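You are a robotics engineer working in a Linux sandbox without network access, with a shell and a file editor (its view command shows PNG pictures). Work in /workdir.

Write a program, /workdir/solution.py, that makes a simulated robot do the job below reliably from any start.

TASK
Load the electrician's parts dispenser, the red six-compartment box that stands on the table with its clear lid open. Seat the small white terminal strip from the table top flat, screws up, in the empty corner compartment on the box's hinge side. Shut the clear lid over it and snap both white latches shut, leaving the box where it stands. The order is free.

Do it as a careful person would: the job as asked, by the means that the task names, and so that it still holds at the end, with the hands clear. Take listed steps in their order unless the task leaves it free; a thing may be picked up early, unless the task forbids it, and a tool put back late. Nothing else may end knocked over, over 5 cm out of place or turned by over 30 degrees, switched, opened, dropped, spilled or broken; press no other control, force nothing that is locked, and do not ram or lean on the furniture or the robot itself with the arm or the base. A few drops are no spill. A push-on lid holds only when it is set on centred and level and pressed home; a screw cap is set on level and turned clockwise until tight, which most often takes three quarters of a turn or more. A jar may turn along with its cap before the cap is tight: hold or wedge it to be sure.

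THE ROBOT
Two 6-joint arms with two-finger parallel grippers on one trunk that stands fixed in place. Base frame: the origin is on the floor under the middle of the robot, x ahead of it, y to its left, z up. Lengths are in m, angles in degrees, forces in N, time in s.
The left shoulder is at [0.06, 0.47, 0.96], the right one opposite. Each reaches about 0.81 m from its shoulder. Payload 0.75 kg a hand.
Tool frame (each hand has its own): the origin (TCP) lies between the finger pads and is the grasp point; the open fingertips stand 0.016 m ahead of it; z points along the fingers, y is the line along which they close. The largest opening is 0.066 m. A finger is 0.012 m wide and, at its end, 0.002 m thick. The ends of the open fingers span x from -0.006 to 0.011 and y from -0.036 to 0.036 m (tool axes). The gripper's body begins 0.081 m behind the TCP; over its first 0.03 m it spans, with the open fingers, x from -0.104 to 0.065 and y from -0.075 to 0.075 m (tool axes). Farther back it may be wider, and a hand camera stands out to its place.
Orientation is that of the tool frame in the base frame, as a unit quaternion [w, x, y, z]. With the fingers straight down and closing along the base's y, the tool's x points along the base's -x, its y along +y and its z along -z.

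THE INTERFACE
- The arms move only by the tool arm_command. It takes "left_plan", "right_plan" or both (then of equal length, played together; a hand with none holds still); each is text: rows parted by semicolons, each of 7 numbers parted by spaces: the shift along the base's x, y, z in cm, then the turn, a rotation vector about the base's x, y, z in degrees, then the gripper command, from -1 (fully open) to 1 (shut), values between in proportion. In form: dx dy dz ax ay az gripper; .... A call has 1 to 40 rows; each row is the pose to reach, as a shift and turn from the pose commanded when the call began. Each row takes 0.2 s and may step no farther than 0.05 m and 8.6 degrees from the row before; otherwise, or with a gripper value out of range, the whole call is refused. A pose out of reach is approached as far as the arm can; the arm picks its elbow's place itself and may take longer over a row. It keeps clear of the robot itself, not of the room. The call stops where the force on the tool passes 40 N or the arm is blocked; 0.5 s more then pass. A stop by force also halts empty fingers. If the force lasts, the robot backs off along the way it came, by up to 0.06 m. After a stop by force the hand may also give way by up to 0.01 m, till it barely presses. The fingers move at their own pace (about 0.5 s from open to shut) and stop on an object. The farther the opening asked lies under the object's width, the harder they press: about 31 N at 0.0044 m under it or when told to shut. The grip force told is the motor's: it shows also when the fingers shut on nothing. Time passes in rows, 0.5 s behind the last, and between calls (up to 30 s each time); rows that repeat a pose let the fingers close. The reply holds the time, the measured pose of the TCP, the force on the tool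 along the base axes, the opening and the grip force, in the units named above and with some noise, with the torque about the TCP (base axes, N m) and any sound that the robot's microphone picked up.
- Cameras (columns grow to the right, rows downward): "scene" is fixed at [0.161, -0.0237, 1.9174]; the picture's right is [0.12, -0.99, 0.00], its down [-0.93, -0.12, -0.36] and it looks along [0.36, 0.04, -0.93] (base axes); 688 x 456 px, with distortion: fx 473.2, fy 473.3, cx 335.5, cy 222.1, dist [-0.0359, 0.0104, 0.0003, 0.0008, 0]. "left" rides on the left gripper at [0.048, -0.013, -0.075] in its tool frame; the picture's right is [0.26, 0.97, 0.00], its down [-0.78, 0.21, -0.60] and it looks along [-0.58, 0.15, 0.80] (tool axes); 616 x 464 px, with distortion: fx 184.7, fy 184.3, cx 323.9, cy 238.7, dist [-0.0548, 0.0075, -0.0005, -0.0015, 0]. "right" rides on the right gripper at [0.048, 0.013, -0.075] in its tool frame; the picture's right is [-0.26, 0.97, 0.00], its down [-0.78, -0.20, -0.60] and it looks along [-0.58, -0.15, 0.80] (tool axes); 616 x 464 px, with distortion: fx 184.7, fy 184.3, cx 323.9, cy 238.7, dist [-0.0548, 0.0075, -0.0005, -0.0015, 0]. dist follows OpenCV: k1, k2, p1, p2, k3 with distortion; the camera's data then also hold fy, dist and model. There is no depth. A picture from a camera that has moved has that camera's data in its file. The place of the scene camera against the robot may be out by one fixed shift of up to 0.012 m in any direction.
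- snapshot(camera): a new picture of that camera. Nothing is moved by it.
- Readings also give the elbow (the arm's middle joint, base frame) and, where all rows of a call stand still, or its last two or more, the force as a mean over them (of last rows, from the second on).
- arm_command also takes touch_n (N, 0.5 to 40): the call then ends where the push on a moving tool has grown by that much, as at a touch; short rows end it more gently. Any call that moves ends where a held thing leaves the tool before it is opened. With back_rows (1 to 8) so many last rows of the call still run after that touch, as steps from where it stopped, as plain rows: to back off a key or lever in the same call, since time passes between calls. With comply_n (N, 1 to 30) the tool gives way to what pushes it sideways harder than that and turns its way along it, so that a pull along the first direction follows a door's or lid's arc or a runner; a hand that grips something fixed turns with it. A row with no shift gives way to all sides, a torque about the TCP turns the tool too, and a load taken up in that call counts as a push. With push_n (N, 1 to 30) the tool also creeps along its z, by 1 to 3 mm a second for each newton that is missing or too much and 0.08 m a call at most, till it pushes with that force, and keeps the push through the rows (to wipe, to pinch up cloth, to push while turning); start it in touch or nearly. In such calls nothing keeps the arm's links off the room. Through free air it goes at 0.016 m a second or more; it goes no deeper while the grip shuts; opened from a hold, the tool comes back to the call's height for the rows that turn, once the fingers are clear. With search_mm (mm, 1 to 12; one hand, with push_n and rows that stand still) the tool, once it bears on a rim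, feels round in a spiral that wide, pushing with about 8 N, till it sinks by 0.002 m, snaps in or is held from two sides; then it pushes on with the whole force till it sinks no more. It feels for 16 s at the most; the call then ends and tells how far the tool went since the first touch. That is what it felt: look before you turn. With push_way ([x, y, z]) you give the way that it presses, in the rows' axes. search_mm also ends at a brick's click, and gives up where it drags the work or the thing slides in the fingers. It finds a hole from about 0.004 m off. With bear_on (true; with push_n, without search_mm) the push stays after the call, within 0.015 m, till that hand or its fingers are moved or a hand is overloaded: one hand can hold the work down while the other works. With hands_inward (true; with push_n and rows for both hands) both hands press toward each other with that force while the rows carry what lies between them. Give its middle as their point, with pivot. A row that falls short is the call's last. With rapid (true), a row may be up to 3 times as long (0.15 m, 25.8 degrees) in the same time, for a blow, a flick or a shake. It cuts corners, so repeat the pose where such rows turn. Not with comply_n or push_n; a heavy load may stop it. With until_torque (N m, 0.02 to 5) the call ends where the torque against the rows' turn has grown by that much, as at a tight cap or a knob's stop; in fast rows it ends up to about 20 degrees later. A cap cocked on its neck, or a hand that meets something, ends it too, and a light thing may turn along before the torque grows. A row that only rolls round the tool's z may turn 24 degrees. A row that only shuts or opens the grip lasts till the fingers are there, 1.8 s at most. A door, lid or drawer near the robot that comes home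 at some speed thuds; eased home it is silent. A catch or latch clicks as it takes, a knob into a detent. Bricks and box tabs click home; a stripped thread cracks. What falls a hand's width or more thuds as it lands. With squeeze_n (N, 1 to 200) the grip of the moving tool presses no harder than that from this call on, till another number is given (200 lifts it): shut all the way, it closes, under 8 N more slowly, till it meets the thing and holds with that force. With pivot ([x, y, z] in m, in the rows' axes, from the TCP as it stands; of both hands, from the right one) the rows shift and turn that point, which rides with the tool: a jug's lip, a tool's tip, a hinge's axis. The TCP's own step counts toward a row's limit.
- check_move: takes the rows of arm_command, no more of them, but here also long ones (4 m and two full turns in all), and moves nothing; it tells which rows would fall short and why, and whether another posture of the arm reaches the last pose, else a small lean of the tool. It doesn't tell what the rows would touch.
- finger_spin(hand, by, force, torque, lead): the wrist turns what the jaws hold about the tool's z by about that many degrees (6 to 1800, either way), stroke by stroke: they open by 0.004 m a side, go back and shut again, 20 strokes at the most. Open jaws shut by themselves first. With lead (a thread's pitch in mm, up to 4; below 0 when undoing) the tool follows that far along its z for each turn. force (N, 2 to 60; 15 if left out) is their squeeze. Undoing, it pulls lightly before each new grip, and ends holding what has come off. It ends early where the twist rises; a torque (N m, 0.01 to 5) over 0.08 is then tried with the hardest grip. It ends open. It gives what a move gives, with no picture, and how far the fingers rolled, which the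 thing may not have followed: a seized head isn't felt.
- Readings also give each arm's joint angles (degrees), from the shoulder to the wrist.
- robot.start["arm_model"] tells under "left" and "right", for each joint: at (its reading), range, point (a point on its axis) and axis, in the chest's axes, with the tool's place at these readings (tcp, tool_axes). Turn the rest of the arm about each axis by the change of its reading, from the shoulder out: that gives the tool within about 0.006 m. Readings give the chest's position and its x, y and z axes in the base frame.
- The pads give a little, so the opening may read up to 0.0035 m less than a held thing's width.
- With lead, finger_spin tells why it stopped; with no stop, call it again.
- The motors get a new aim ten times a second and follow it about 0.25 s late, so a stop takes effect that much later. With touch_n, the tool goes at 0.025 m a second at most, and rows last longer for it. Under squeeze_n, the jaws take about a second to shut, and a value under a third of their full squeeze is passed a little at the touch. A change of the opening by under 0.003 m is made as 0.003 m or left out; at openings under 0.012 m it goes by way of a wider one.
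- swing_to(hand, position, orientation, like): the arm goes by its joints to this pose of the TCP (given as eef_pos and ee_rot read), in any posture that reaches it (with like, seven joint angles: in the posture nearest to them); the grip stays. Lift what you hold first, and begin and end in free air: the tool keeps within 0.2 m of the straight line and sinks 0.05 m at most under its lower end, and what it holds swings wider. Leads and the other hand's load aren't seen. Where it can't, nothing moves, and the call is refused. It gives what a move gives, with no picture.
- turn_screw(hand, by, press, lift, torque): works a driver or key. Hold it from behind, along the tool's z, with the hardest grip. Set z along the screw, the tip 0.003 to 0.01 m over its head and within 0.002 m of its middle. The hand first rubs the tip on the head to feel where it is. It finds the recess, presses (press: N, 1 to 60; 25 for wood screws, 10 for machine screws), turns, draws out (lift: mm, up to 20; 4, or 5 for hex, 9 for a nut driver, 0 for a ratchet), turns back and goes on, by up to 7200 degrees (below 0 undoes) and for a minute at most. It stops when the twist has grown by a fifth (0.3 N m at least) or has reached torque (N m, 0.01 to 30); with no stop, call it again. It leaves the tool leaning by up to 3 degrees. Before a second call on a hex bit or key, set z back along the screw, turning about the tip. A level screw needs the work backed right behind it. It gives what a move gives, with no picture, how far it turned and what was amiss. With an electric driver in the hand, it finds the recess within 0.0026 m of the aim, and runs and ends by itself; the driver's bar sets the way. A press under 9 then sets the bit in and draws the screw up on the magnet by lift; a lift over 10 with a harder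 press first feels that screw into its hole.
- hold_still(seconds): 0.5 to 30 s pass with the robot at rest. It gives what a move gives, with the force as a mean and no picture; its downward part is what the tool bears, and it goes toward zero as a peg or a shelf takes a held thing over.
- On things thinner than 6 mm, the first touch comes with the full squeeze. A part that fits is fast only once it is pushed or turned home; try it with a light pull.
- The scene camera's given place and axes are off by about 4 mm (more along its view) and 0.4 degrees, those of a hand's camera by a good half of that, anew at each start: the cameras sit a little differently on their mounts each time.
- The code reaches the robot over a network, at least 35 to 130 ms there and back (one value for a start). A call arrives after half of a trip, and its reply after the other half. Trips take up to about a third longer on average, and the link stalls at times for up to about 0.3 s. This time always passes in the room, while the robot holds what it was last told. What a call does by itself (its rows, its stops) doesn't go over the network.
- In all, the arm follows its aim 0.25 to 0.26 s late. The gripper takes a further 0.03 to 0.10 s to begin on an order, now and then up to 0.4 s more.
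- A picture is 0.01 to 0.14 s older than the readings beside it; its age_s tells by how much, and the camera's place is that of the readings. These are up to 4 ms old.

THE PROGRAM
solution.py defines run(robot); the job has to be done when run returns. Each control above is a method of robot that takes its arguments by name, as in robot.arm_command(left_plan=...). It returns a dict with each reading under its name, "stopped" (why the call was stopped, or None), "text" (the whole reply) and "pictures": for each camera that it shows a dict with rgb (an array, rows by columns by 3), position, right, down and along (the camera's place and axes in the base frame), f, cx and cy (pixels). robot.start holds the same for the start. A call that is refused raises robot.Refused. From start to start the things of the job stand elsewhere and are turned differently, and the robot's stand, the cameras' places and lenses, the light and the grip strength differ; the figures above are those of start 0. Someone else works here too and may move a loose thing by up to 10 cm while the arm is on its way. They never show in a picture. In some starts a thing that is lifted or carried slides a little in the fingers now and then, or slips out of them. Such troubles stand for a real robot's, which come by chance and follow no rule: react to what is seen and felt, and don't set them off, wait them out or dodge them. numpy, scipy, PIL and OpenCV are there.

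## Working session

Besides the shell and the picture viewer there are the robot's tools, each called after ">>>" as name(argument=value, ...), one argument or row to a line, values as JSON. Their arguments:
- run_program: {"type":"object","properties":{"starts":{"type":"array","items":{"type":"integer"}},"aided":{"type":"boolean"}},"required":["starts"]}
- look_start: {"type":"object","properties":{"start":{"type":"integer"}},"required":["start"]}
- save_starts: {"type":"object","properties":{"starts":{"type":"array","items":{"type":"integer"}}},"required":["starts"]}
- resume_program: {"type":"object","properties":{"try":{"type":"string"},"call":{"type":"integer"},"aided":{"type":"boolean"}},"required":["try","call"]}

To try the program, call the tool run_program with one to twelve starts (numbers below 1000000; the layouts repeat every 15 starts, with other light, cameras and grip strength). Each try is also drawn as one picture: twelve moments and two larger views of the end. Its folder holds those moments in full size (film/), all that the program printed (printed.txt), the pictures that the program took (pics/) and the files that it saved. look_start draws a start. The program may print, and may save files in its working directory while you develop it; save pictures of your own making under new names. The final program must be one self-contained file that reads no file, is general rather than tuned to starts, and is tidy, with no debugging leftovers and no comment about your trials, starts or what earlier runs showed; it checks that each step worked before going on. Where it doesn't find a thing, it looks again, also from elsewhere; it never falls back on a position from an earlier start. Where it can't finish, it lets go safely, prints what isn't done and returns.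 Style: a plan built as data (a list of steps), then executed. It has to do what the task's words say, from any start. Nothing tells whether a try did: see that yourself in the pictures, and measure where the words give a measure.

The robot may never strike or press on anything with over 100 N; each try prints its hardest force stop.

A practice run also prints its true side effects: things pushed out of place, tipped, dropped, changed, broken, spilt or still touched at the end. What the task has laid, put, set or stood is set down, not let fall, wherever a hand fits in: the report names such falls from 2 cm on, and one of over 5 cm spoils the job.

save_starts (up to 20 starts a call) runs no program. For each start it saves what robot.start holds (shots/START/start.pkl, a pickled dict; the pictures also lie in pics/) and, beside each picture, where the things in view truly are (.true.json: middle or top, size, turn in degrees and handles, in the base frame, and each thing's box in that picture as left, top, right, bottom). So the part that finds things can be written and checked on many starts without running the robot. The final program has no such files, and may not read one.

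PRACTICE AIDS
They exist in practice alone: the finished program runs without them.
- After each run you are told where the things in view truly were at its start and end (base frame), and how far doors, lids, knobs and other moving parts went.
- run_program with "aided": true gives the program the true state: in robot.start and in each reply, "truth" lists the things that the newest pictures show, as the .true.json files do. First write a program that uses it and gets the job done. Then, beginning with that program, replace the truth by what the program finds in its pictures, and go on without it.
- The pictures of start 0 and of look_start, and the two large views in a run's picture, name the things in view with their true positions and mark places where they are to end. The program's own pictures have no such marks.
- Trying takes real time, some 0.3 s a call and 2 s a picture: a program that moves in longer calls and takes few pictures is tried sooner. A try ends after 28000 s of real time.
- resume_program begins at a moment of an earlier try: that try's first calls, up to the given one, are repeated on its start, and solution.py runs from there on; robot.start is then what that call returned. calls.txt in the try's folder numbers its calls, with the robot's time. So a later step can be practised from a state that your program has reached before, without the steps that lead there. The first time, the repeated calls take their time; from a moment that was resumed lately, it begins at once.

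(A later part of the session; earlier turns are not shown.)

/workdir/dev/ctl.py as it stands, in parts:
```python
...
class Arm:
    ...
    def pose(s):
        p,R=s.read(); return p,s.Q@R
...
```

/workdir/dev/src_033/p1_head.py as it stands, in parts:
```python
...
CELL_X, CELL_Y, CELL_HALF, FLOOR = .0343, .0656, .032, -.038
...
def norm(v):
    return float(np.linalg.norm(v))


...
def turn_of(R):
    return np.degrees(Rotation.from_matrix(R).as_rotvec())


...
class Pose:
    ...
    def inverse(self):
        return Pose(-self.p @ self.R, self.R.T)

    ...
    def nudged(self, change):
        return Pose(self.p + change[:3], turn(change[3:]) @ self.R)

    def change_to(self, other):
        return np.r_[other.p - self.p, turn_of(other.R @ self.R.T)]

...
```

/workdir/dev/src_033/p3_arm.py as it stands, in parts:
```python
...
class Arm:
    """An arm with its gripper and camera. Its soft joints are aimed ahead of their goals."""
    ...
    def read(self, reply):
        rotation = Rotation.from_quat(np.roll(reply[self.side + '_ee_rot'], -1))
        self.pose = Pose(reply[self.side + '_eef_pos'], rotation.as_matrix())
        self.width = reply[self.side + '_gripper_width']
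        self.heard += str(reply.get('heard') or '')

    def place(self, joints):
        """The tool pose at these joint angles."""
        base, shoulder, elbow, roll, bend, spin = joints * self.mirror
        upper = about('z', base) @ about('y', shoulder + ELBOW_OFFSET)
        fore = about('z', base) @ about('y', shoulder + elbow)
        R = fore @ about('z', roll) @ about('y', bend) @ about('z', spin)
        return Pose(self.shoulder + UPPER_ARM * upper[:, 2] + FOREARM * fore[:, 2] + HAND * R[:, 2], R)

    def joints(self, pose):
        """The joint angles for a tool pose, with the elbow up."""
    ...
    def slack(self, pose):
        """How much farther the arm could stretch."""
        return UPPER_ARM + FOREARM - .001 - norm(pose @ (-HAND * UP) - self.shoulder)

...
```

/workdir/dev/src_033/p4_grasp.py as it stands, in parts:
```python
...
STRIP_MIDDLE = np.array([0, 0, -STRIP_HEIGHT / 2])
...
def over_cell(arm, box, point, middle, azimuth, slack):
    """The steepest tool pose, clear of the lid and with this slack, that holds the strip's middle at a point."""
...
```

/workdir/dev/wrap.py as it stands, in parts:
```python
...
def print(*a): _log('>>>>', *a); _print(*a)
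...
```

```bash
cd /workdir; cat dev/wrap.py; ls runs | tail -12; grep -n "" runs/033_start145/trace.txt | sed -n '60,135p' | cut -c1-230
```

```text
# ======== development wrapper
import pickle, time, traceback, sys
np.set_printoptions(precision=4, suppress=True, linewidth=200)
LOG = []; TRUTH = {}; JOB = []
_TRACE = open('trace.txt', 'w'); _print = print
def _log(*a): _print(*a, file=_TRACE, flush=True)
def print(*a): _log('>>>>', *a); _print(*a)
def _where():
    return '>'.join([f.name for f in traceback.extract_stack() if f.filename == __file__ and f.name not in ('run', 'call', '_where', 'w', '<lambda>', '<genexpr>', 'play', '<module>', 'attempt')][-4:])
def _truth():
    T = TRUTH; out = ''
    try:
        l, r, lid = (T['wiring compartment box ' + n] for n in ('left latch', 'right latch', 'lid'))
        Y = unit(np.array(l['pivot']) - r['pivot']); m = (np.array(l['pivot']) + r['pivot']) / 2; d = np.array(lid['pivot']) - m
        X = unit(d - Y * (d @ Y)); R = np.c_[X, Y, np.cross(X, Y)] @ about('y', 7.9); B = Pose(m + R @ [.0695, 0, .018], R)
        out += f" | box {B.p.round(3)} {turn_of(R).round(1)} ang {lid['now']},{l['now']},{r['now']}"
        s = T['terminal strip']; out += f" strip {np.array(s['centre'])} inbox {((B.inverse() @ s['centre']) * 1000).round()} y{s['yaw']} t{s['tilt']}"
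    except KeyError: pass
    return out
class Proxy:
    def __init__(s, robot): s.r = robot; s.start = robot.start; s.n = 0; s.last = ''; s.note(robot.start)
    def note(s, rep):
        for x in rep.get('truth') or []: TRUTH[x['name']] = x
    def __getattr__(s, name):
        f = getattr(s.r, name)
        if not callable(f) or name == 'Refused': return f
        def call(**kw):
            rep = f(**kw); s.n += 1; s.note(rep); d = dict(rep); d['kw'] = kw; d['n'] = s.n
            if JOB: d['job'] = {k: (v.p, v.R) for k, v in vars(JOB[0]).items() if isinstance(v, Pose)}; d['mounts'] = {a.side: [a.mount] for a in (JOB[0].left, JOB[0].right)}
            LOG.append((_where(), d))
            if name != 'snapshot':
                h = kw.get('hand') or [k for k in kw if k.endswith('_plan')][0][:-5]; t = _truth()
                _log(s.n, _where(), h[0], rep['time_s'], np.array(rep[h + '_eef_pos']), 'w', rep[h + '_gripper_width'], rep[h + '_gripper_force'], 'Fz', rep[h + '_contact_force'][2], rep['stopped'] or '', rep.get('heard') or '', t if t != s.last else ''); s.last = t
            return rep
        return call
def _p(x): return (x.p, x.R) if isinstance(x, Pose) else x if isinstance(x, (int, float, range)) or (isinstance(x, tuple) and isinstance(x[0], int)) else None
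def _spy(name, show):
    f = globals()[name]
    def w(*a, **k):
        t = time.process_time(); r = f(*a, **k); LOG and LOG[-1][1].setdefault('calls', []).append((name, [_p(x) for x in a[1:]], _p(r))); _log('     ', name, str(show(r, *a)).replace('array', '').replace(' ', ''), '%.1fs' % (time.process_time() - t)); return r
    globals()[name] = w
def _d(a, b): return None if b is None else ((a.change_to(b) * [1e3, 1e3, 1e3, 1, 1, 1]).round(1))
_spy('track_box', lambda r, v, g: r and (_d(g, r), np.array(refine_box(v, r, (2,))[1:]), turn_of(r.R).round(1)))
_spy('track_strip', lambda r, v, g, *a: r and (_d(g, r), refine_strip(v, brass(v), r)[1].sum(), 'inbox', ((JOB[0].box.inverse() @ r @ STRIP_MIDDLE) * 1000).round(1)))
_spy('match_body', lambda r, v, g, roll: (roll, round(r[0], 2), _d(g, r[1])))
_spy('measure_mount', lambda r, *a: None if r is None else (r * 1000).round(1))
_spy('seatings', lambda r, *a: [(x[0], round(x[1], 1)) for x in r])
_spy('staging_move', lambda r, *a: r and (r[0].arm.side, r[0].side, round(angle_between(r[0].tool.R[:, 2], -UP)), r[0].tool.p, r[1][-1].p, round(heading(r[1][-1].R[:, 0]))))
_spy('contents', lambda r, *a: round(r, 1))
_follow = Arm.follow
def w(s, path, *a, **k):
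    _follow(s, path, *a, **k); _log('         miss', _d(path[-1], s.pose), 'q', s.joints(s.pose).round())
Arm.follow = w
_init = Job.__init__
def w(s, robot): _init(s, robot); JOB.append(s)
Job.__init__ = w
_run = run
def run(robot):
    try: _run(Proxy(robot))
    except Exception: print(traceback.format_exc()[-700:])
    finally: pickle.dump(LOG, open('log.pkl', 'wb'))
031_start139
032_start141
032_start142
032_start144
033_start125
033_start141
033_start144
033_start145
033_start146
033_start147
033_start148
033_start149
60:34 lay_strip_ready>shift_strip>take>grip r 56.8 [ 0.5958 -0.0812  0.903 ] w 0.0169 33.2 Fz 2.9    | box [0.536 0.073 0.929] [0.  5.9 0. ] ang 91.9,45.5,45.3 strip [ 0.603 -0.081  0.888] inbox [  71. -154.  -34.] y-162.0 t0
61:35 lay_strip_ready>shift_strip>follow r 60.2 [ 0.4003 -0.1018  0.9102] w 0.0169 33.0 Fz -3.8    | box [0.536 0.073 0.929] [0.  5.9 0. ] ang 91.9,45.5,45.3 strip [ 0.404 -0.109  0.893] inbox [-128. -182.  -49.] y137.0 t3
62:         miss [-0.5  0.4 -6.2 -0.9  0.4  0.1] q [ 59.  37.  69. -30.  84. -76.]
63:36 shift_strip>set_down>lower>follow r 61.0 [ 0.3986 -0.1033  0.9057] w 0.0169 33.1 Fz -0.3    | box [0.536 0.073 0.929] [0.  5.9 0. ] ang 91.9,45.5,45.3 strip [ 0.402 -0.11   0.889] inbox [-129. -183.  -53.] y137.0 t3
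64:         miss [-2.2 -1.1 -2.7 -0.3  0.3  0. ] q [ 59.  37.  70. -29.  82. -75.]
65:37 shift_strip>set_down>lower>follow r 61.7 [ 0.4017 -0.1014  0.9061] w 0.0169 32.8 Fz -1.0    | box [0.536 0.073 0.929] [0.  5.9 0. ] ang 91.9,45.5,45.3 strip [ 0.405 -0.108  0.889] inbox [-126. -181.  -53.] y137.0 t2
66:         miss [ 0.9  0.8  1.7  0.3 -0.2 -0. ] q [ 58.  37.  70. -30.  82. -75.]
67:38 shift_strip>set_down>lower>follow r 62.5 [ 0.4022 -0.1017  0.9047] w 0.0169 33.1 Fz 12.1    | box [0.536 0.073 0.929] [0.  5.9 0. ] ang 91.9,45.5,45.3 strip [ 0.406 -0.108  0.888] inbox [-125. -181.  -54.] y137.0 t0
68:         miss [ 1.4  0.5  4.3  0.3 -0.8  0.2] q [ 58.  37.  71. -30.  81. -74.]
69:39 shift_strip>set_down>lower>follow r 63.2 [ 0.4022 -0.1017  0.9046] w 0.0169 32.2 Fz 18.3   
70:         miss [ 1.4  0.5  8.2  0.4 -0.9  0.2] q [ 59.  37.  71. -30.  81. -74.]
71:40 shift_strip>set_down>release>follow r 64.0 [ 0.4022 -0.1017  0.9046] w 0.0169 33.0 Fz 17.1   
72:         miss [ 0.   0.   0.  -0.1 -0.1 -0. ] q [ 59.  37.  71. -30.  81. -74.]
73:41 shift_strip>set_down>release>grip r 65.6 [ 0.4007 -0.1034  0.8979] w 0.0389 0.1 Fz 9.3    | box [0.536 0.073 0.929] [0.  5.9 0. ] ang 91.9,45.5,45.3 strip [ 0.406 -0.108  0.887] inbox [-125. -181.  -55.] y137.0 t0
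74:42 shift_strip>set_down>withdraw>follow r 68.9 [ 0.3639 -0.066   0.9836] w 0.0389 0.0 Fz -5.5   
75:         miss [-0.6  1.7 -0.4  0.3  0.  -0.1] q [ 64.  37.  55. -29.  98. -77.]
76:      track_box (([3.2,3.9,7.,-0.7,0.9,-0.3]),([233,95]),([-1.5,5.3,2.5])) 0.3s
77:      track_strip (([2.5,-1.2,0.1,-2.,-1.1,-0.8]),np.int64(12),'inbox',([-125.4,-181.9,-55.])) 1.9s
78:      match_body (0,0.7,([0.,0.,0.,2.,1.1,0.])) 1.0s
79:      match_body (90,0.45,([-2.1,-0.1,0.,2.,1.1,1.3])) 1.0s
80:      match_body (180,0.4,([-1.1,1.,-5.6,2.,1.1,0.3])) 1.0s
81:      match_body (270,0.42,([-0.1,2.1,0.,2.,1.,-1.2])) 1.0s
82:44 hover>park>travel>swing r 77.1 [ 0.1781 -0.23    1.1674] w 0.0389 0.1 Fz 9.2   
83:45 hover>park>travel>swing r 79.0 [ 0.3253 -0.4695  1.1673] w 0.0389 0.1 Fz 6.0   
84:46 hover>park>travel>swing r 79.9 [ 0.3034 -0.4704  1.159 ] w 0.0389 0.1 Fz 10.9   
85:47 hover>go>travel>swing l 81.4 [0.1942 0.2412 1.1692] w 0.0299 0.0 Fz 12.7   
86:48 hover>go>travel>swing l 84.8 [0.1766 0.2325 1.1682] w 0.0299 0.1 Fz 8.9   
87:49 hover>go>travel>swing l 86.6 [ 0.3737 -0.072   0.9935] w 0.0299 0.0 Fz -5.3   
88:50 strip_is_ready>hover>go>follow l 87.9 [ 0.3745 -0.0763  0.9838] w 0.0659 0.2 Fz -3.2   
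89:         miss [ 0.6 -0.7 -0.5 -0.2  0.1 -0. ] q [  64.   36.   57.  -15.   56. -152.]
90:      track_box (([8.7,-12.4,14.,3.9,-3.3,-3.]),([94,44]),([2.4,1.9,-0.3])) 0.2s
91:      track_strip (([1.4,-4.,-6.1,-0.3,-4.7,-2.7]),np.int64(12),'inbox',([-125.6,-183.,-55.4])) 1.9s
92:      match_body (0,0.62,([0.,0.,0.8,0.4,4.7,-0.1])) 1.0s
93:      match_body (90,0.32,([-2.1,-0.,0.8,0.4,4.7,-0.1])) 1.0s
94:      match_body (180,0.45,([-1.1,1.,-5.6,0.4,4.7,-0.6])) 1.0s
95:      match_body (270,0.42,([-0.,2.1,0.,0.4,4.7,-0.6])) 1.0s
96:52 strip_is_ready>hover>go>follow l 95.0 [ 0.3695 -0.0801  0.9744] w 0.0659 0.0 Fz 2.1   
97:         miss [-0.9 -2.3 -1.  -0.2  0.3 -0.1] q [  65.   35.   62.  -19.   50. -152.]
98:      track_box (([-0.4,-2.7,1.3,-0.3,-0.1,-0.5]),([88,40]),([2.1,1.9,-0.8])) 0.2s
99:      track_strip (([-1.8,-1.3,2.7,0.3,1.6,-0.5]),np.int64(12),'inbox',([-125.8,-182.4,-54.8])) 2.0s
100:      match_body (0,0.65,([0.,0.,0.,0.1,3.,-0.])) 1.0s
101:      match_body (90,0.37,([-2.1,-0.,0.,0.1,3.,1.7])) 1.1s
102:      match_body (180,0.43,([-2.1,2.1,-1.6,0.1,3.,-0.5])) 1.0s
103:      match_body (270,0.41,([-0.,2.1,-0.8,0.2,3.,-1.3])) 1.0s
104:54 pick_strip>take>follow l 103.2 [ 0.3925 -0.097   0.937 ] w 0.04 0.0 Fz -4.5   
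105:         miss [-0.6  1.5 -1.7  0.4  0.2  0.1] q [  63.   44.   53.  -16.   51. -155.]
106:      track_box None 0.1s
107:      track_strip (([-2.9,-0.8,-0.8,3.,-0.9,0.1]),np.int64(12),'inbox',([-128.5,-182.9,-55.7])) 0.5s
108:56 pick_strip>take>follow l 105.1 [ 0.4012 -0.1091  0.9158] w 0.04 0.1 Fz -3.2   
109:         miss [ 0.5  1.2 -1.9  0.4 -0.3 -0.1] q [  64.   51.   43.  -18.   56. -156.]
110:      track_box None 0.0s
111:      track_strip (([-0.9,-0.8,0.3,0.3,-1.,0.4]),np.int64(12),'inbox',([-129.3,-183.7,-55.3])) 0.4s
112:58 pick_strip>take>follow l 106.7 [ 0.4096 -0.1192  0.8963] w 0.04 0.0 Fz -2.3   
113:         miss [-1.5  0.4 -1.2  0.2 -0.1 -0.2] q [  64.   56.   37.  -19.   57. -156.]
114:      track_box None 0.0s
115:      track_strip (([-1.6,-1.1,-0.5,-0.3,0.7,0.]),np.int64(12),'inbox',([-130.9,-184.9,-55.8])) 0.4s
116:60 pick_strip>take>grip l 108.8 [ 0.4105 -0.1193  0.8958] w 0.0169 32.9 Fz 3.7    | box [0.536 0.073 0.929] [0.  5.9 0. ] ang 91.9,45.5,45.3 strip [ 0.407 -0.108  0.888] inbox [-124. -181.  -54.] y138.0 t1
117:61 carry_strip>follow l 110.0 [ 0.3935 -0.1081  0.9227] w 0.0169 33.3 Fz 1.0    | box [0.536 0.073 0.929] [0.  5.9 0. ] ang 91.9,45.5,45.3 strip [ 0.389 -0.097  0.914] inbox [-145. -170.  -30.] y138.0 t1
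118:         miss [-0.6 -0.5 -1.7 -0.1  0.2  0.3] q [  65.   49.   45.  -20.   56. -153.]
119:      track_strip (([-0.8,2.4,0.3,0.8,-1.1,1.2]),np.int64(12),'inbox',([-144.6,-173.4,-6.1])) 0.5s
120:63 carry_strip>follow l 112.2 [ 0.356  -0.0799  0.9938] w 0.0169 33.3 Fz 2.8    | box [0.536 0.073 0.929] [0.  5.9 0. ] ang 91.9,45.5,45.3 strip [ 0.35  -0.068  0.985] inbox [-191. -141.   37.] y138.0 t1
121:         miss [ 1.  -0.1  1.   0.1 -0.   0.3] q [  67.   36.   56.  -21.   59. -152.]
122:      track_strip (([0.,-0.,-0.,-0.1,0.2,-0.1]),np.int64(12),'inbox',([-186.6,-140.2,60.])) 0.3s
123:65 carry_strip>follow l 115.4 [0.5446 0.0185 0.9937] w 0.0169 32.7 Fz -7.9    | box [0.536 0.073 0.929] [0.  5.9 0. ] ang 91.9,45.5,45.3 strip [0.539 0.029 0.988] inbox [ -3. -44.  59.] y145.0 t4
124:         miss [ 1.4 -1.8  0.9  0.1 -0.4  0.1] q [  45.   43.   44.   -7.   58. -170.]
125:      track_strip (([-0.,0.,0.1,-1.,0.6,-0.1]),np.int64(12),'inbox',([0.1,-41.8,65.5])) 0.5s
126:      track_box (([3.2,2.1,5.4,-0.,-0.,0.8]),([84,18]),([4.,3.8,0.3])) 0.3s
127:68 seat_strip>follow l 117.8 [0.5658 0.0089 0.9711] w 0.0169 33.2 Fz -4.8    | box [0.536 0.073 0.929] [0.  5.9 0. ] ang 91.9,45.5,45.3 strip [0.561 0.02  0.965] inbox [ 21. -53.  39.] y146.0 t5
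128:         miss [ 1.1  0.1  2.6  0.  -0.3 -0.1] q [  44.   49.   38.   -7.   56. -170.]
129:      track_box (([-1.4,-1.6,-0.8,-0.5,-0.6,0.]),([91,13]),([3.5,3.2,0.3])) 0.3s
130:      track_strip (([-0.,0.,-0.,0.5,-0.5,-0.]),np.int64(12),'inbox',([20.8,-54.6,39.6])) 0.4s
131:70 seat_strip>lower_into_cell>follow l 119.7 [0.5719 0.0004 0.955 ] w 0.0169 32.6 Fz -4.5    | box [0.536 0.073 0.929] [0.  5.9 0. ] ang 91.9,45.5,45.3 strip [0.567 0.011 0.949] inbox [ 29. -62.  23.] y146.0 t6
132:         miss [-0.3 -0.7  0.8 -0.3 -0.1  0.2] q [  44.   53.   33.   -7.   57. -170.]
133:      track_box (([-2.1,-1.6,0.3,0.,-0.1,0.]),([89,7]),([3.6,3.1,0.3])) 0.3s
134:      track_strip (([0.,0.,0.,-0.1,0.2,-0.]),np.int64(12),'inbox',([29.5,-62.9,24.2])) 0.5s
135:72 seat_strip>lower_into_cell>follow l 121.6 [ 0.5757 -0.0061  0.9457] w 0.0169 32.7 Fz -4.9    | box [0.536 0.073 0.929] [0.  5.9 0. ] ang 91.9,45.5,45.3 strip [0.571 0.005 0.94 ] inbox [ 34. -68.  15.] y145.0 t6
```

```bash
cd /workdir; grep -v "match_body\|track_box\|track_strip" runs/033_start145/trace.txt | awk '/^72 seat/{f=1} f{print; n++} n>48{exit}' | cut -c1-260 | sed 's/| box.*strip/|/'; grep ">>>>" runs/033_start145/trace.txt | cut -c1-200
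```

```text
72 seat_strip>lower_into_cell>follow l 121.6 [ 0.5757 -0.0061  0.9457] w 0.0169 32.7 Fz -4.9    | [0.571 0.005 0.94 ] inbox [ 34. -68.  15.] y145.0 t6
         miss [-0.4 -1.5  0.8 -0.2  0.1 -0. ] q [  44.   57.   27.   -7.   60. -170.]
74 seat_strip>lower_into_cell>lower>follow l 123.4 [ 0.5762 -0.0039  0.9448] w 0.0169 33.2 Fz -7.1    | [0.571 0.007 0.939] inbox [ 34. -66.  14.] y145.0 t5
         miss [-0.   1.1  8.6 -0.6 -0.6 -0.2] q [  44.   57.   27.   -7.   60. -171.]
75 seat_strip>lower_into_cell>lower>follow l 124.1 [ 0.5786 -0.0064  0.9394] w 0.0169 32.7 Fz -2.7    | [0.574 0.004 0.933] inbox [ 37. -69.   8.] y145.0 t5
         miss [ 2.6 -1.7  7.1 -0.7 -0.7 -0.1] q [  44.   59.   25.   -7.   60. -170.]
76 seat_strip>lower_into_cell>lower>follow l 124.9 [ 0.5754 -0.0029  0.9209] w 0.0169 32.5 Fz -4.0    | [0.57  0.008 0.915] inbox [ 35. -65. -10.] y146.0 t4
         miss [-0.5  1.6 -7.3  0.8  0.7  0.5] q [  44.   61.   23.   -7.   62. -170.]
78 seat_strip>lower_into_cell>lower>follow l 126.3 [ 0.5747 -0.0048  0.924 ] w 0.0169 32.9 Fz -2.7    | [0.569 0.006 0.917] inbox [ 34. -67.  -8.] y146.0 t4
         miss [ 0.4 -0.5  7.1 -0.3 -0.2  0.1] q [  44.   61.   23.   -7.   63. -170.]
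79 seat_strip>lower_into_cell>lower>follow l 127.1 [ 0.5745 -0.0052  0.9229] w 0.0169 33.3 Fz 1.3    | [0.569 0.005 0.917] inbox [ 34. -68.  -8.] y146.0 t4
         miss [ 0.3 -1.2 10.1 -0.7 -0.5  0.3] q [  44.   60.   24.   -7.   62. -170.]
81 seat_strip>lower_into_cell>withdraw>follow l 128.9 [ 0.577  -0.0078  0.9447] w 0.0169 32.9 Fz 2.0    | [0.572 0.003 0.939] inbox [ 35. -70.  14.] y145.0 t5
         miss [-0.1 -0.3 -1.4  0.1  0.1 -0. ] q [  44.   59.   23.   -7.   62. -170.]
82 seat_strip>lower_into_cell>follow l 130.4 [ 0.5684 -0.0006  0.9515] w 0.0169 33.0 Fz -0.5 stopped in row 2 (left hand): the force on the tool passed its limit at 40 N (the readings are from after the stop); the commanded pose is now the measured one   | box
>>>> Could not seat the strip: the left arm was stopped: stopped in row 2 (left hand): the force on the tool passed its limit at 40 N (the readings are from after the stop); the commanded pose is now the measured one.
83 clear_hands>put_back>withdraw>follow l 131.4 [ 0.577  -0.0063  0.9459] w 0.0169 32.9 Fz -5.4    | [0.572 0.004 0.94 ] inbox [ 35. -69.  15.] y145.0 t5
         miss [-0.1  1.2 -0.2  0.1  0.1  0.1] q [  44.   58.   24.   -7.   61. -170.]
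84 clear_hands>put_back>withdraw>follow l 132.6 [ 0.5697 -0.001   0.9495] w 0.0169 32.7 Fz -6.4 stopped in row 4 (left hand): the force on the tool passed its limit at 40 N (the readings are from after the stop); the commanded pose is now the measured one   | 
85 clear_hands>put_back>withdraw>follow l 133.9 [0.5651 0.003  0.9464] w 0.0169 33.0 Fz 0.0 stopped in row 4 (left hand): the force on the tool passed its limit at 40 N (the readings are from after the stop); the commanded pose is now the measured one   | box 
86 clear_hands>put_back>withdraw>follow l 136.1 [0.5427 0.02   0.9808] w 0.0169 33.0 Fz -1.8    | [0.537 0.03  0.975] inbox [ -4. -44.  47.] y144.0 t4
         miss [ -0.5  -0.3 -12.    0.7   1.2  -0.2] q [  45.   43.   45.   -6.   58. -171.]
87 clear_hands>put_back>withdraw>follow l 142.3 [ 0.3568 -0.0823  0.9853] w 0.0169 33.0 Fz -0.5    | [ 0.351 -0.071  0.977] inbox [-190. -145.   31.] y137.0 t1
         miss [ 1.8 -2.5 -7.5 -0.2  0.6  0.2] q [  67.   37.   56.  -20.   58. -152.]
88 clear_hands>put_back>follow l 145.6 [ 0.4112 -0.1203  0.904 ] w 0.0169 32.7 Fz 0.7    | [ 0.407 -0.109  0.896] inbox [-126. -183.  -45.] y137.0 t1
         miss [ 1.8 -0.8 -6.8  0.3  0.5 -0. ] q [  64.   58.   33.  -18.   60. -157.]
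89 put_back>set_down>lower>follow l 146.4 [ 0.412  -0.1225  0.9044] w 0.0169 33.6 Fz 2.3    | [ 0.408 -0.111  0.896] inbox [-125. -185.  -44.] y137.0 t1
         miss [ 1.2 -1.7  4.1 -0.5 -0.   0. ] q [  64.   58.   33.  -18.   59. -157.]
90 put_back>set_down>lower>follow l 147.1 [ 0.4114 -0.1218  0.8981] w 0.0169 32.9 Fz 1.7    | [ 0.408 -0.11   0.89 ] inbox [-125. -184.  -50.] y137.0 t1
         miss [ 0.6 -1.   1.8 -0.2 -0.  -0. ] q [  64.   57.   34.  -18.   58. -157.]
91 put_back>set_down>lower>follow l 147.9 [ 0.4114 -0.1226  0.8985] w 0.0169 33.1 Fz 1.7    | [ 0.408 -0.111  0.89 ] inbox [-125. -185.  -50.] y137.0 t1
         miss [ 0.6 -1.8  6.2 -0.4 -0.  -0.1] q [  64.   57.   34.  -18.   58. -157.]
92 put_back>set_down>lower>follow l 148.7 [ 0.4114 -0.123   0.8956] w 0.0169 33.3 Fz 5.7    | [ 0.408 -0.111  0.888] inbox [-124. -185.  -52.] y137.0 t1
         miss [ 0.6 -2.2  7.3 -0.6 -0.2 -0.2] q [  64.   57.   35.  -19.   57. -156.]
93 put_back>set_down>release>follow l 149.4 [ 0.4114 -0.123   0.8956] w 0.0169 32.6 Fz 3.7   
         miss [0. 0. 0. 0. 0. 0.] q [  64.   57.   35.  -19.   57. -156.]
94 put_back>set_down>release>grip l 151.0 [ 0.4113 -0.1226  0.8941] w 0.0389 0.0 Fz 3.8    | [ 0.408 -0.111  0.887] inbox [-124. -185.  -53.] y137.0 t0
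95 put_back>set_down>withdraw>follow l 154.1 [ 0.3637 -0.088   0.9658] w 0.0389 0.0 Fz 1.0   
         miss [-0.9  0.3 -9.8  0.3  0.3  0.2] q [  67.   39.   56.  -21.   56. -152.]
96 clear_hands>park>withdraw>follow l 156.5 [ 0.3313 -0.0636  1.0146] w 0.0389 0.2 Fz 2.9   
         miss [ 0.1  0.8 -8.5  0.4  0.5  0.2] q [  69.   30.   62.  -21.   60. -151.]
97 clear_hands>park>travel>swing l 158.2 [0.156  0.2211 1.1695] w 0.0389 0.1 Fz 9.9   
98 clear_hands>park>travel>swing l 161.6 [0.1931 0.2418 1.1688] w 0.0389 0.0 Fz 9.0   
99 clear_hands>park>travel>swing l 163.2 [0.2481 0.1495 1.201 ] w 0.0389 0.2 Fz -19.6   
101 survey_corner>travel>swing l 165.2 [0.194  0.241  1.1693] w 0.0389 0.0 Fz 11.9   
102 survey_corner>travel>swing l 167.4 [0.2645 0.303  1.1689] w 0.0389 0.1 Fz 7.3   
103 survey_corner>travel>swing l 169.3 [0.5425 0.0512 1.0276] w 0.0389 0.0 Fz -7.2   
105 survey_corner>follow l 170.9 [0.5505 0.0327 0.9723] w 0.0299 0.1 Fz 5.5   
         miss [-1.7  1.6 -1.3 -0.1 -0.  -0.3] q [ 40.  39.  55.   8.  48. 167.]
>>>> Could not seat the strip: the left arm was stopped: stopped in row 2 (left hand): the force on the tool passed its limit at 40 N (the readings are from after the stop); the commanded pose is now 
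>>>> Could not seat the strip: the left arm was stopped: stopped in row 2 (left hand): the force on the tool passed its limit at 40 N (the readings are from after the stop); the commanded pose is now 
>>>> Could not seat the strip: the left arm was stopped: stopped in row 3 (left hand): the force on the tool passed its limit at 40 N (the readings are from after the stop); the commanded pose is now 
>>>> Could not pick up the strip: the strip is not in the fingers.
>>>> Could not seat the strip: the left arm was stopped: stopped in row 2 (left hand): the force on the tool passed its limit at 40 N (the readings are from after the stop); the commanded pose is now 
>>>> Could not lay the strip ready: the right arm was stopped: stopped in row 1 (right hand): the force on the tool passed its limit at 40 N (the readings are from after the stop); the commanded pose 
>>>> Done: the strip is seated, the lid is shut and both latches have clicked.
```

```bash
cd /workdir; for d in runs/03[0-3]_* runs/02[7-9]_*; do s=$(grep -m1 seatings $d/trace.txt | cut -c16-110); n=$(grep -c "passed its limit" $d/trace.txt); e=$(grep -A1 "lower_into_cell>lower>follow" $d/trace.txt | grep miss | tail -1 | sed 's/.* q //'); z=$(grep "lower_into_cell>lower>follow" $d/trace.txt | grep inbox | tail -1 | sed 's/.*inbox//'); k=$(grep -c "lower_into_cell>withdraw" $d/trace.txt); echo "${d#runs/} stops $n misses $k $e $z $s"; done
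```

```text
030_start130 stops 0 misses 0   [(-36,37.8),(-34,38.0),(-32,38.2)] 0.0s
030_start132 stops 0 misses 0   [(-40,34.2),(-42,36.4)] 0.0s
031_start133 stops 0 misses 0   [(-32,31.0),(-30,31.0)] 0.0s
031_start136 stops 0 misses 0   [(-40,34.2),(-42,36.4)] 0.0s
031_start139 stops 0 misses 0   [(-32,31.0),(-30,31.0)] 0.0s
032_start141 stops 0 misses 4 [  40.   52.   39.   -1.   59. -170.]  [ 36. -69. -21.] y148.0 t4 [(-34,31.0),(-32,31.0)] 0.0s
032_start142 stops 0 misses 0 [ 31.  55.  35.   7.  61. 171.]  [ 34. -69. -23.] y-39.0 t10 [(-40,34.2),(-42,36.4)] 0.0s
032_start144 stops 0 misses 0 [  44.   60.   26.   -6.   61. -166.]  [ 35. -70. -24.] y149.0 t5 [(-36,37.4),(-34,37.6),(-32,37.9)] 0.0s
033_start125 stops 0 misses 0 [  39.   54.   36.    2.   65. -171.]  [ 33. -67. -27.] y145.0 t4 [(-36,31.0),(-34,31.0),(-32,31.0)] 0.0s
033_start141 stops 0 misses 0 [  40.   52.   40.   -1.   59. -171.]  [ 37. -67. -29.] y-33.0 t4 [(-34,31.0),(-32,31.0)] 0.0s
033_start144 stops 0 misses 1 [  44.   59.   28.   -6.   60. -166.]  [ 35. -68. -24.] y148.0 t4 [(-36,37.6),(-34,37.7),(-32,38.0)] 0.0s
033_start145 stops 16 misses 4 [  45.   60.   26.   -7.   61. -169.]  [ 34. -68. -21.] y-33.0 t8 [(-36,38.4),(-34,38.5),(-32,38.8)] 0.0s
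033_start146 stops 0 misses 0 [  39.   54.   35.    0.   65. -173.]  [ 33. -69. -25.] y149.0 t4 [(-32,31.0),(-30,31.0)] 0.0s
033_start147 stops 0 misses 0 [ 31.  54.  36.  10.  61. 171.]  [ 34. -67. -22.] y141.0 t11 [(-40,34.2),(-42,36.4)] 0.0s
033_start148 stops 0 misses 0 [  40.   54.   36.   -3.   66. -170.]  [ 32. -67. -26.] y-29.0 t4 [(-32,31.0),(-30,31.0)] 0.0s
033_start149 stops 0 misses 0 [ 30.  36.  69.   9.  48. 167.]  [ 35. -68. -25.] y-34.0 t7 [(-36,31.0),(-38,32.1),(-34,31.0)] 0.0s
027_start111 stops 0 misses 0 [  40.   51.   42.   -0.   57. -171.]  [ 35. -69. -28.] y-34.0 t3 [(-34,31.0),(-32,31.0)] 0.0s
027_start113 stops 0 misses 0 [  38.   57.   28.    1.   71. -170.]  [ 34. -70. -16.] y-31.0 t9 [(-32,31.0),(-30,31.0)] 0.0s
027_start114 stops 0 misses 0 [  44.   59.   27.   -6.   59. -166.]  [ 35. -70. -25.] y-31.0 t5 [(-36,37.2),(-34,37.4),(-32,37.6)] 0.0s
027_start115 stops 0 misses 0 [  45.   59.   28.  -10.   59. -165.]  [ 35. -67. -19.] y149.0 t4 [(-36,37.7),(-34,37.8),(-32,38.1)] 0.0s
027_start116 stops 0 misses 0 [  39.   53.   37.    0.   63. -173.]  [ 36. -69. -25.] y149.0 t7 [(-32,31.0),(-30,31.0)] 0.0s
027_start117 stops 0 misses 0 [ 30.  52.  41.  11.  56. 171.]  [ 35. -70. -23.] y142.0 t10 [(-40,34.2),(-42,36.4)] 0.0s
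027_start118 stops 0 misses 0 [  40.   53.   38.   -3.   62. -170.]  [ 34. -71. -24.] y-30.0 t6 [(-32,31.0),(-30,31.0)] 0.0s
027_start119 stops 0 misses 0   [(-36,31.0),(-38,32.1),(-34,31.0)] 0.0s
027_start120 stops 0 misses 0 [ 33.  56.  34.  16.  53. 164.]  [ 32. -69. -20.] y-44.0 t10 [(-40,38.8),(-42,39.0),(-44,39.2)] 0.0s
027_start121 stops 0 misses 0 [ 32.  53.  39.   4.  57. 171.]  [ 38. -69. -25.] y-38.0 t7 [(-40,34.2),(-42,36.4)] 0.0s
027_start122 stops 0 misses 0 [  43.   60.   26.   -4.   62. -167.]  [ 34. -71. -21.] y148.0 t3 [(-36,37.3),(-34,37.4),(-32,37.7)] 0.0s
027_start123 stops 0 misses 0 [  45.   60.   26.   -9.   60. -170.]  [ 36. -70. -25.] y-32.0 t3 [(-32,36.8),(-30,37.0)] 0.0s
028_start117 stops 0 misses 0   
029_start111 stops 0 misses 0 [  40.   50.   44.   -0.   56. -171.]  [ 35. -71. -24.] y-34.0 t4 [(-34,31.0),(-32,31.0)] 0.0s
029_start117 stops 0 misses 0 [ 30.  54.  38.  10.  59. 171.]  [ 37. -69. -23.] y141.0 t12 [(-40,34.2),(-42,36.4)] 0.0s
029_start119 stops 0 misses 0 [ 30.  36.  69.   7.  48. 171.]  [ 35. -67. -23.] y-33.0 t11 [(-36,31.0),(-38,32.1),(-34,31.0)] 0.0s
029_start124 stops 0 misses 0 [  40.   54.   35.   -2.   66. -172.]  [ 33. -67. -26.] y-32.0 t3 [(-32,31.0),(-30,31.0)] 0.0s
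029_start125 stops 0 misses 0   [(-36,31.0),(-34,31.0),(-32,31.0)] 0.0s
029_start126 stops 0 misses 0 [  40.   51.   41.   -0.   58. -171.]  [ 36. -68. -27.] y-34.0 t4 [(-34,31.0),(-32,31.0)] 0.1s
029_start127 stops 0 misses 0 [ 31.  56.  34.   7.  63. 170.]  [ 34. -68. -24.] y141.0 t8 [(-40,34.2),(-42,36.4)] 0.0s
029_start128 stops 0 misses 0 [  38.   58.   28.   -1.   71. -168.]  [ 35. -67. -22.] y-29.0 t13 [(-32,31.2),(-30,31.4)] 0.0s
```

```bash
cd /workdir/dev; cat > t56.py <<'EOF'
import sys, pickle, types
import numpy as np
src = ''.join(open(f'/workdir/src/{n}.py').read() for n in ('p1_head', 'p2_vision', 'p3_arm'))
exec(src)
np.set_printoptions(precision=2, suppress=True, linewidth=200)
run, a, b = sys.argv[1], int(sys.argv[2]), int(sys.argv[3])
log = pickle.load(open(f'/workdir/runs/{run}/log.pkl', 'rb'))
arm = Arm.__new__(Arm); arm.side = 'left'; arm.mirror = np.array([-1, 1, 1, -1, 1, -1]); arm.shoulder = np.array([.06, .47, .96])
cmd = None
for where, d in log:
    kw = d['kw']
    if kw.get('hand') == 'left':
        cmd = Pose(kw['position'], Rotation.from_quat(np.roll(kw['orientation'], -1)).as_matrix())
    elif 'left_plan' in kw and cmd is not None:
        row = np.array(kw['left_plan'].split(';')[-1].split(), float)
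        cmd = cmd.nudged(row[:6] / [100, 100, 100, 1, 1, 1])
    else:
        continue
    arm.read = Arm.read.__get__(arm); arm.heard = ''; arm.read(d)
    q = arm.joints(arm.pose)
    if a <= d['n'] <= b:
        print(d['n'], where[-28:], 'q', q, 'aim-q', arm.joints(cmd) - q, 'F', np.array(d['left_contact_force']), 'STOP' if d['stopped'] else '')
    if d['stopped']:
        cmd = arm.place(q + np.array([0, -.3 - 1.85 * norm((arm.pose.p - arm.shoulder)[:2]), -.55, 0, 0, 0]))
EOF
python3 t56.py 033_start145 61 88; echo; grep -n "lower_into_cell>lower" ../runs/033_start145/trace.txt | cut -d: -f2 | cut -d' ' -f1 | tr '\n' ' '
```

```text
61 carry_strip>follow q [  64.85   49.21   45.42  -19.93   55.68 -153.33] aim-q [ 0.13 -2.93 -0.18 -0.22 -0.18 -0.07] F [ 15.2 -31.8   1. ] 
63 carry_strip>follow q [  67.36   36.01   55.9   -21.     59.23 -151.76] aim-q [ 0.17 -3.01  0.52 -0.08  0.1   0.04] F [ 11.3 -26.8   2.8] 
65 carry_strip>follow q [  44.75   42.59   44.5    -7.     57.65 -170.25] aim-q [-0.32 -0.61 -0.65  0.44 -0.07 -0.39] F [-22.8  22.6  -7.9] 
68 seat_strip>follow q [  44.09   48.75   37.98   -7.14   56.47 -170.24] aim-q [-0.23 -0.45 -0.95 -0.   -0.4   0.28] F [-23.2  21.9  -4.8] 
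70 strip>lower_into_cell>follow q [  44.2    52.93   33.11   -6.94   57.14 -169.77] aim-q [ 0.11 -0.21 -1.52  0.28  0.5  -0.2 ] F [-21.8  22.5  -4.5] 
72 strip>lower_into_cell>follow q [  44.38   57.14   26.64   -6.81   59.66 -170.15] aim-q [ 0.09 -0.8  -0.31  0.14 -0.27 -0.34] F [-24.8  23.8  -4.9] 
74 lower_into_cell>lower>follow q [  44.19   57.17   26.58   -6.64   60.1  -170.6 ] aim-q [-0.13 -0.84 -1.9  -0.02  0.83  0.11] F [-19.6  17.8  -7.1] 
75 lower_into_cell>lower>follow q [  44.21   58.75   24.61   -6.68   60.24 -170.48] aim-q [ 0.26 -0.94  0.06 -0.26 -0.76  0.48] F [-22.3  21.8  -2.7] 
76 lower_into_cell>lower>follow q [  44.3    60.6    23.43   -6.96   62.5  -170.04] aim-q [ 0.14 -1.54  1.25  0.02 -1.15  0.04] F [-23.1  22.7  -4. ] 
78 lower_into_cell>lower>follow q [  44.34   60.72   22.68   -6.53   62.79 -170.28] aim-q [ 0.09 -3.43  1.99  0.17 -1.5   0.28] F [-1.5  2.2 -2.7] 
79 lower_into_cell>lower>follow q [  44.39   60.3    23.78   -6.62   61.97 -169.9 ] aim-q [ 0.05 -3.01  0.91  0.26 -0.68 -0.1 ] F [ 20.7 -20.6   1.3] 
81 er_into_cell>withdraw>follow q [  44.42   59.2    22.71   -6.72   61.71 -170.44] aim-q [ 0.02 -3.46  0.55 -0.08 -0.5  -0.22] F [ 24.7 -25.4   2. ] 
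82 strip>lower_into_cell>follow q [  44.55   52.25   35.01   -7.37   56.18 -169.4 ] aim-q [ 0.13 -2.27 -2.16  0.06  1.41 -0.04] F [-0.1  0.4 -0.5] STOP
83 nds>put_back>withdraw>follow q [  44.33   58.41   24.05   -6.74   61.15 -170.35] aim-q [-0.17  0.07 -2.15  0.24  0.48 -0.32] F [-24.1  22.1  -5.4] 
84 nds>put_back>withdraw>follow q [  44.37   54.16   31.32   -6.64   58.85 -170.59] aim-q [  0.39 -15.19  14.53   0.36  -1.94  -0.08] F [-25.2  24.2  -6.4] STOP
85 nds>put_back>withdraw>follow q [  44.44   52.3    35.18   -6.89   57.74 -170.3 ] aim-q [  0.32 -13.33  10.67   0.62  -0.83  -0.28] F [-9.3  8.3  0. ] STOP
86 nds>put_back>withdraw>follow q [  44.52   43.07   45.47   -6.     57.64 -170.9 ] aim-q [ 0.24 -4.1   0.37 -0.28 -0.31  0.11] F [ 13.1 -12.4  -1.8] 
87 nds>put_back>withdraw>follow q [  67.12   36.69   56.21  -20.27   58.11 -151.79] aim-q [ 0.41 -1.35 -0.76 -0.65  0.61  0.13] F [-3.6  9.6 -0.5] 
88 clear_hands>put_back>follow q [  63.66   57.58   32.66  -17.8    59.9  -157.42] aim-q [-0.02 -1.8   0.43 -0.31 -0.86  0.22] F [-7.3 13.5  0.7] 

74 75 76 78 79 139 140 141 142 201 202 203 205 293 294 295 296 298 407 408 409 410 412 413 414 415 
```

```bash
cd /workdir/dev; cat >> t56.py <<'EOF'
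print()
cam = None
import glob
for where, d in log:
    if a <= d['n'] <= b and 'left_eef_pos' in d:
        arm.read(d)
        print(d['n'], where[-20:], 'q', arm.joints(arm.pose), 'read', d.get('left_joint angles') or d.get('left_joint_angles'), d['left_ee_rot'], round(arm.slack(arm.pose), 4))
    elif a <= d['n'] <= b:
        print(d['n'], where[-20:], list(d.keys()))
EOF
python3 t56.py 033_start145 70 79 | tail -11
```

```text
70 wer_into_cell>follow q [  44.2    52.93   33.11   -6.94   57.14 -169.77] read [44.2, 53.0, 0.0, 33.1, -6.9, 57.1, -169.8] [0.092, 0.901, -0.291, 0.307] 0.0099
71 >see_box>glance>look ['stopped', 'text', 'taken', 'truth', 'pictures', 'kw', 'n', 'job', 'mounts', 'calls']
72 wer_into_cell>follow q [  44.38   57.14   26.64   -6.81   59.66 -170.15] read [44.4, 57.1, 0.0, 26.8, -6.8, 59.5, -170.2] [0.091, 0.901, -0.293, 0.305] 0.0044
73 >see_box>glance>look ['stopped', 'text', 'taken', 'truth', 'pictures', 'kw', 'n', 'job', 'mounts', 'calls']
74 to_cell>lower>follow q [  44.19   57.17   26.58   -6.64   60.1  -170.6 ] read [44.2, 57.2, 0.0, 26.6, -6.7, 60.0, -170.6] [0.089, 0.902, -0.295, 0.302] 0.0044
75 to_cell>lower>follow q [  44.21   58.75   24.61   -6.68   60.24 -170.48] read [44.2, 58.8, 0.0, 24.7, -6.8, 60.1, -170.4] [0.09, 0.902, -0.294, 0.304] 0.0031
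76 to_cell>lower>follow q [  44.3    60.6    23.43   -6.96   62.5  -170.04] read [44.3, 60.6, 0.0, 23.5, -6.9, 62.4, -170.1] [0.078, 0.91, -0.293, 0.283] 0.0024
77 nto_cell>glance>look ['stopped', 'text', 'taken', 'truth', 'pictures', 'kw', 'n', 'job', 'mounts', 'calls']
78 to_cell>lower>follow q [  44.34   60.72   22.68   -6.53   62.79 -170.28] read [44.4, 60.6, 0.0, 23.1, -6.6, 62.4, -170.3] [0.082, 0.909, -0.294, 0.284] 0.002
79 to_cell>lower>follow q [  44.39   60.3    23.78   -6.62   61.97 -169.9 ] read [44.4, 60.3, 0.0, 23.8, -6.6, 61.8, -170.0] [0.083, 0.909, -0.292, 0.285] 0.0026
```

```bash
cd /workdir/dev; cat > t57.py <<'EOF'
import sys, pickle, types
import numpy as np
src = ''.join(open(f'/workdir/src/{n}.py').read() for n in ('p1_head', 'p2_vision', 'p3_arm', 'p4_grasp'))
exec(src)
np.set_printoptions(precision=2, suppress=True, linewidth=200)
log = pickle.load(open(f'/workdir/runs/033_start145/log.pkl', 'rb'))
D = {d['n']: d for w, d in log}
arm = Arm.__new__(Arm); arm.side = 'left'; arm.mirror = np.array([-1, 1, 1, -1, 1, -1]); arm.shoulder = np.array([.06, .47, .96]); arm.heard = ''
for n in (72, 74, 75, 76, 78, 79):
    print(n, D[n]['kw'])
print(D[73]['pictures']['left']['position'], D[73]['pictures']['left']['along'], D[74]['left_eef_pos'])
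print(D[74]['text'])
J = D[74]['job']; box = Pose(*J['box']); hold = Pose(*J['hold'])
for az in (-36, -34, -32):
    p = over_cell(arm, box, np.array([CELL_X - .001, -CELL_Y - .0015, .006]), hold @ STRIP_MIDDLE, az, .0044)
    print(arm.joints(p))
EOF
python3 t57.py
```

```text
72 {'left_plan': '0.317 -0.273 -0.393 -0.031 -0.009 0.142 1.000;0.363 -0.583 -0.924 0.307 -0.107 -0.365 1.000'}
74 {'left_plan': '0.291 0.461 0.880 -0.097 -0.063 0.588 1.000'}
75 {'left_plan': '-0.014 -0.606 -1.487 -0.022 -0.014 -0.157 1.000'}
76 {'left_plan': '-0.348 0.453 -1.929 2.164 2.244 0.258 1.000'}
78 {'left_plan': '-0.071 -0.176 2.159 -1.692 -0.914 -0.079 1.000'}
79 {'left_plan': '-0.003 0.003 -0.010 0.012 0.013 0.001 1.000'}
[0.58 0.01 1.04] [-0.06 -0.13 -0.99] [0.5762, -0.0039, 0.9448]
time_s: 123.4
left_eef_pos: [0.5762, -0.0039, 0.9448]
left_ee_rot: [0.089, 0.902, -0.295, 0.302]
left_contact_force: [-19.6, 17.8, -7.1]
left_torque: [-0.19, -0.29, -0.01]
left_gripper_width: 0.0169
left_gripper_force: 33.2
left_joint angles: [44.2, 57.2, 0.0, 26.6, -6.7, 60.0, -170.6]
left_elbow: [0.2641, 0.272, 1.0732]
right_eef_pos: [0.3007, -0.4707, 1.1596]
right_ee_rot: [0.0, -0.003, 1.0, -0.002]
right_contact_force: [3.7, 0.4, 1.7]
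right_torque: [0.04, -0.02, 0.02]
right_gripper_width: 0.0389
right_gripper_force: 0.1
right_joint angles: [0.0, -19.3, 0.0, 90.5, -0.2, 108.9, -0.5]
right_elbow: [0.0172, -0.4699, 1.2631]
left joints allow a turn about the tool's z of: [0.0, -340.0]
chest position: [0.0001, -0.0001, 0.96]
chest axes: [[1.0, 0.0, 0.0], [0.0, 1.0, 0.0], [0.0, 0.0, 1.0]]
[  44.32   57.91   26.62   -6.95   59.74 -170.18]
[  44.75   57.95   26.63   -8.78   59.8  -167.4 ]
[  45.18   58.01   26.63  -10.64   59.87 -164.62]
```

```bash
cd /workdir/dev; cat >> t57.py <<'EOF'
np.set_printoptions(precision=5)
start = None
def cam(p):
    axes = np.array([p['right'], p['down'], p['along']], float).T
    l, _, r = np.linalg.svd(axes); return Pose(p['position'], l @ r)
ref = None
for n in sorted(D):
    d = D[n]
    if 'left' in (d.get('pictures') or {}) and 55 < n < 82:
        prev = D[n - 1] if 'left_eef_pos' in D[n - 1] else D[n - 2]
        arm.read(prev)
        c = arm.pose.inverse() @ cam(d['pictures']['left'])
        ref = ref or c
        print(n, 'cam in tool', c.p, (ref.change_to(c) * [1e3, 1e3, 1e3, 1, 1, 1]).round(2), 'q', arm.joints(arm.pose).round(2), 'from pic', arm.joints(cam(d['pictures']['left']) @ ref.inverse()).round(2))
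print(D[73]['pictures']['left']['position'], D[73]['pictures']['left']['along'])
EOF
python3 t57.py | tail -14
```

```text
[  44.75   57.95   26.63   -8.78   59.8  -167.4 ]
[  45.18   58.01   26.63  -10.64   59.87 -164.62]
57 cam in tool [ 0.04881 -0.01284 -0.07564] [0. 0. 0. 0. 0. 0.] q [  63.9    50.83   43.47  -18.25   55.67 -155.9 ] from pic [  63.9    50.83   43.47  -18.25   55.67 -155.9 ]
59 cam in tool [ 0.04878 -0.01266 -0.07529] [-0.03  0.18  0.35 -0.13 -0.03  0.04] q [  63.84   56.18   37.1   -18.93   56.55 -155.85] from pic [  63.82   56.24   37.03  -18.76   56.53 -156.01]
62 cam in tool [ 0.04844 -0.01271 -0.07591] [-0.37  0.12 -0.27 -0.03 -0.01  0.07] q [  64.85   49.21   45.42  -19.93   55.68 -153.33] from pic [  64.87   49.06   45.69  -19.93   55.56 -153.35]
64 cam in tool [ 0.04839 -0.0133  -0.0756 ] [-0.42 -0.46  0.04 -0.07 -0.13  0.09] q [  67.36   36.01   55.9   -21.     59.23 -151.76] from pic [  67.3    35.89   56.1   -20.84   59.22 -151.95]
66 cam in tool [ 0.04888 -0.01313 -0.07562] [ 0.07 -0.3   0.01 -0.11 -0.07  0.07] q [  44.75   42.59   44.5    -7.     57.65 -170.25] from pic [  44.69   42.6    44.44   -6.82   57.73 -170.47]
67 cam in tool [ 0.04906 -0.01317 -0.0755 ] [ 0.24 -0.33  0.14 -0.16 -0.06  0.03] q [  44.75   42.59   44.5    -7.     57.65 -170.25] from pic [  44.68   42.67   44.31   -6.75   57.78 -170.48]
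69 cam in tool [ 0.04866 -0.01287 -0.07589] [-0.15 -0.03 -0.25 -0.12  0.03 -0.02] q [  44.09   48.75   37.98   -7.14   56.47 -170.24] from pic [  44.06   48.6    38.25   -6.99   56.31 -170.32]
71 cam in tool [ 0.04865 -0.01243 -0.0759 ] [-0.16  0.4  -0.26 -0.1  -0.04  0.02] q [  44.2    52.93   33.11   -6.94   57.14 -169.77] from pic [  44.23   52.82   33.29   -6.83   57.09 -169.82]
73 cam in tool [ 0.04883 -0.01266 -0.07556] [ 0.02  0.18  0.07 -0.11  0.01  0.06] q [  44.38   57.14   26.64   -6.81   59.66 -170.15] from pic [  44.37   57.15   26.63   -6.68   59.64 -170.28]
77 cam in tool [ 0.04868 -0.01286 -0.07575] [-0.13 -0.02 -0.11 -0.1  -0.07  0.05] q [  44.3    60.6    23.43   -6.96   62.5  -170.04] from pic [  44.27   60.49   23.62   -6.82   62.48 -170.17]
80 cam in tool [ 0.04858 -0.01255 -0.07548] [-0.23  0.28  0.16 -0.06  0.01  0.06] q [  44.39   60.3    23.78   -6.62   61.97 -169.9 ] from pic [  44.4    60.19   24.07   -6.57   61.79 -169.96]
[0.5769 0.007  1.0356] [-0.0618 -0.1259 -0.9901]
```

```bash
cd /workdir/dev; ls ../runs/033_start145 ../runs/033_start145/pics | head -20; head -c 600 ../runs/033_start145/calls.txt; cat > t58.py <<'EOF'
import sys, pickle, types, glob
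import numpy as np
src = ''.join(open(f'/workdir/src/{n}.py').read() for n in ('p1_head', 'p2_vision', 'p3_arm', 'p4_grasp'))
exec(src)
np.set_printoptions(precision=4, suppress=True, linewidth=200)
def cam(p):
    axes = np.array([p['right'], p['down'], p['along']], float).T
    l, _, r = np.linalg.svd(axes); return Pose(p['position'], l @ r)
for s in range(0, 10):
    st = pickle.load(open(f'/workdir/shots/{s}/start.pkl', 'rb'))
    P = Pose(st['left_eef_pos'], Rotation.from_quat(np.roll(st['left_ee_rot'], -1)).as_matrix())
    c = P.inverse() @ cam(st['pictures']['left'])
    print(s, st['left_eef_pos'], st['left_ee_rot'], c.p, turn_of(c.R))
EOF
python3 t58.py
```

```text
../runs/033_start145:
calls.txt
film
film.png
log.pkl
pics
printed.txt
solution.py
trace.txt

../runs/033_start145/pics:
000_left.json
000_left.png
000_right.json
000_right.png
000_scene.json
000_scene.png
001_left.json
001_left.png
002_right.json
1 0.2 s snapshot
2 0.3 s snapshot
3 1.9 s swing_to
4 1.9 s snapshot
5 3.8 s swing_to
6 3.8 s snapshot
7 5.0 s swing_to
8 6.6 s swing_to
9 7.5 s swing_to
10 7.5 s snapshot
11 9.5 s swing_to
12 11.7 s swing_to
13 13.5 s swing_to
14 13.6 s snapshot
15 15.1 s arm_command
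16 15.2 s snapshot
17 19.6 s arm_command
18 21.5 s swing_to
19 23.6 s swing_to
20 25.1 s swing_to
21 25.1 s snapshot
22 31.9 s swing_to
23 33.8 s swing_to
24 34.6 s arm_command
25 34.6 s snapshot
26 42.8 s arm_command
27 42.8 s snapshot
28 50.5 s arm_command
29 50.6 s snapshot
30 52.5 s arm_command
31 52.6 s snapshot
32 54.4 s arm0 [0.3013, 0.188, 1.1969] [-0.003, 0.0, 1.0, 0.004] [ 0.0472 -0.0126 -0.0764] [-31.1158 -24.0519  72.5312]
1 [0.3036, 0.2883, 1.1976] [-0.003, 0.0, 1.0, 0.003] [ 0.0471 -0.0126 -0.0765] [-31.1315 -23.9777  72.4874]
2 [0.3002, 0.1894, 1.197] [-0.003, 0.0, 1.0, 0.004] [ 0.0474 -0.0127 -0.076 ] [-31.145  -23.9625  72.3759]
3 [0.3007, 0.4703, 1.1587] [-0.003, 0.001, 1.0, 0.0] [ 0.0482 -0.0122 -0.076 ] [-31.0828 -23.9424  72.4894]
4 [0.2567, 0.1358, 1.1967] [-0.002, 0.0, 1.0, 0.004] [ 0.0479 -0.0131 -0.0763] [-31.2686 -23.8723  72.4566]
5 [0.2528, 0.1425, 1.1966] [-0.003, 0.0, 1.0, 0.005] [ 0.0475 -0.012  -0.076 ] [-31.1498 -24.0134  72.4848]
6 [0.296, 0.1954, 1.1973] [-0.003, 0.001, 1.0, 0.003] [ 0.0477 -0.0133 -0.0765] [-31.2156 -23.8513  72.4503]
7 [0.2683, 0.2321, 1.1976] [-0.002, 0.0, 1.0, 0.004] [ 0.0475 -0.013  -0.0764] [-31.1008 -24.116   72.4264]
8 [0.2813, 0.2164, 1.1975] [-0.003, 0.0, 1.0, 0.004] [ 0.0481 -0.0123 -0.0762] [-31.1424 -24.0001  72.4413]
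9 [0.2531, 0.1422, 1.1973] [-0.002, 0.0, 1.0, 0.004] [ 0.0473 -0.0123 -0.0764] [-31.0919 -23.977   72.5038]
```

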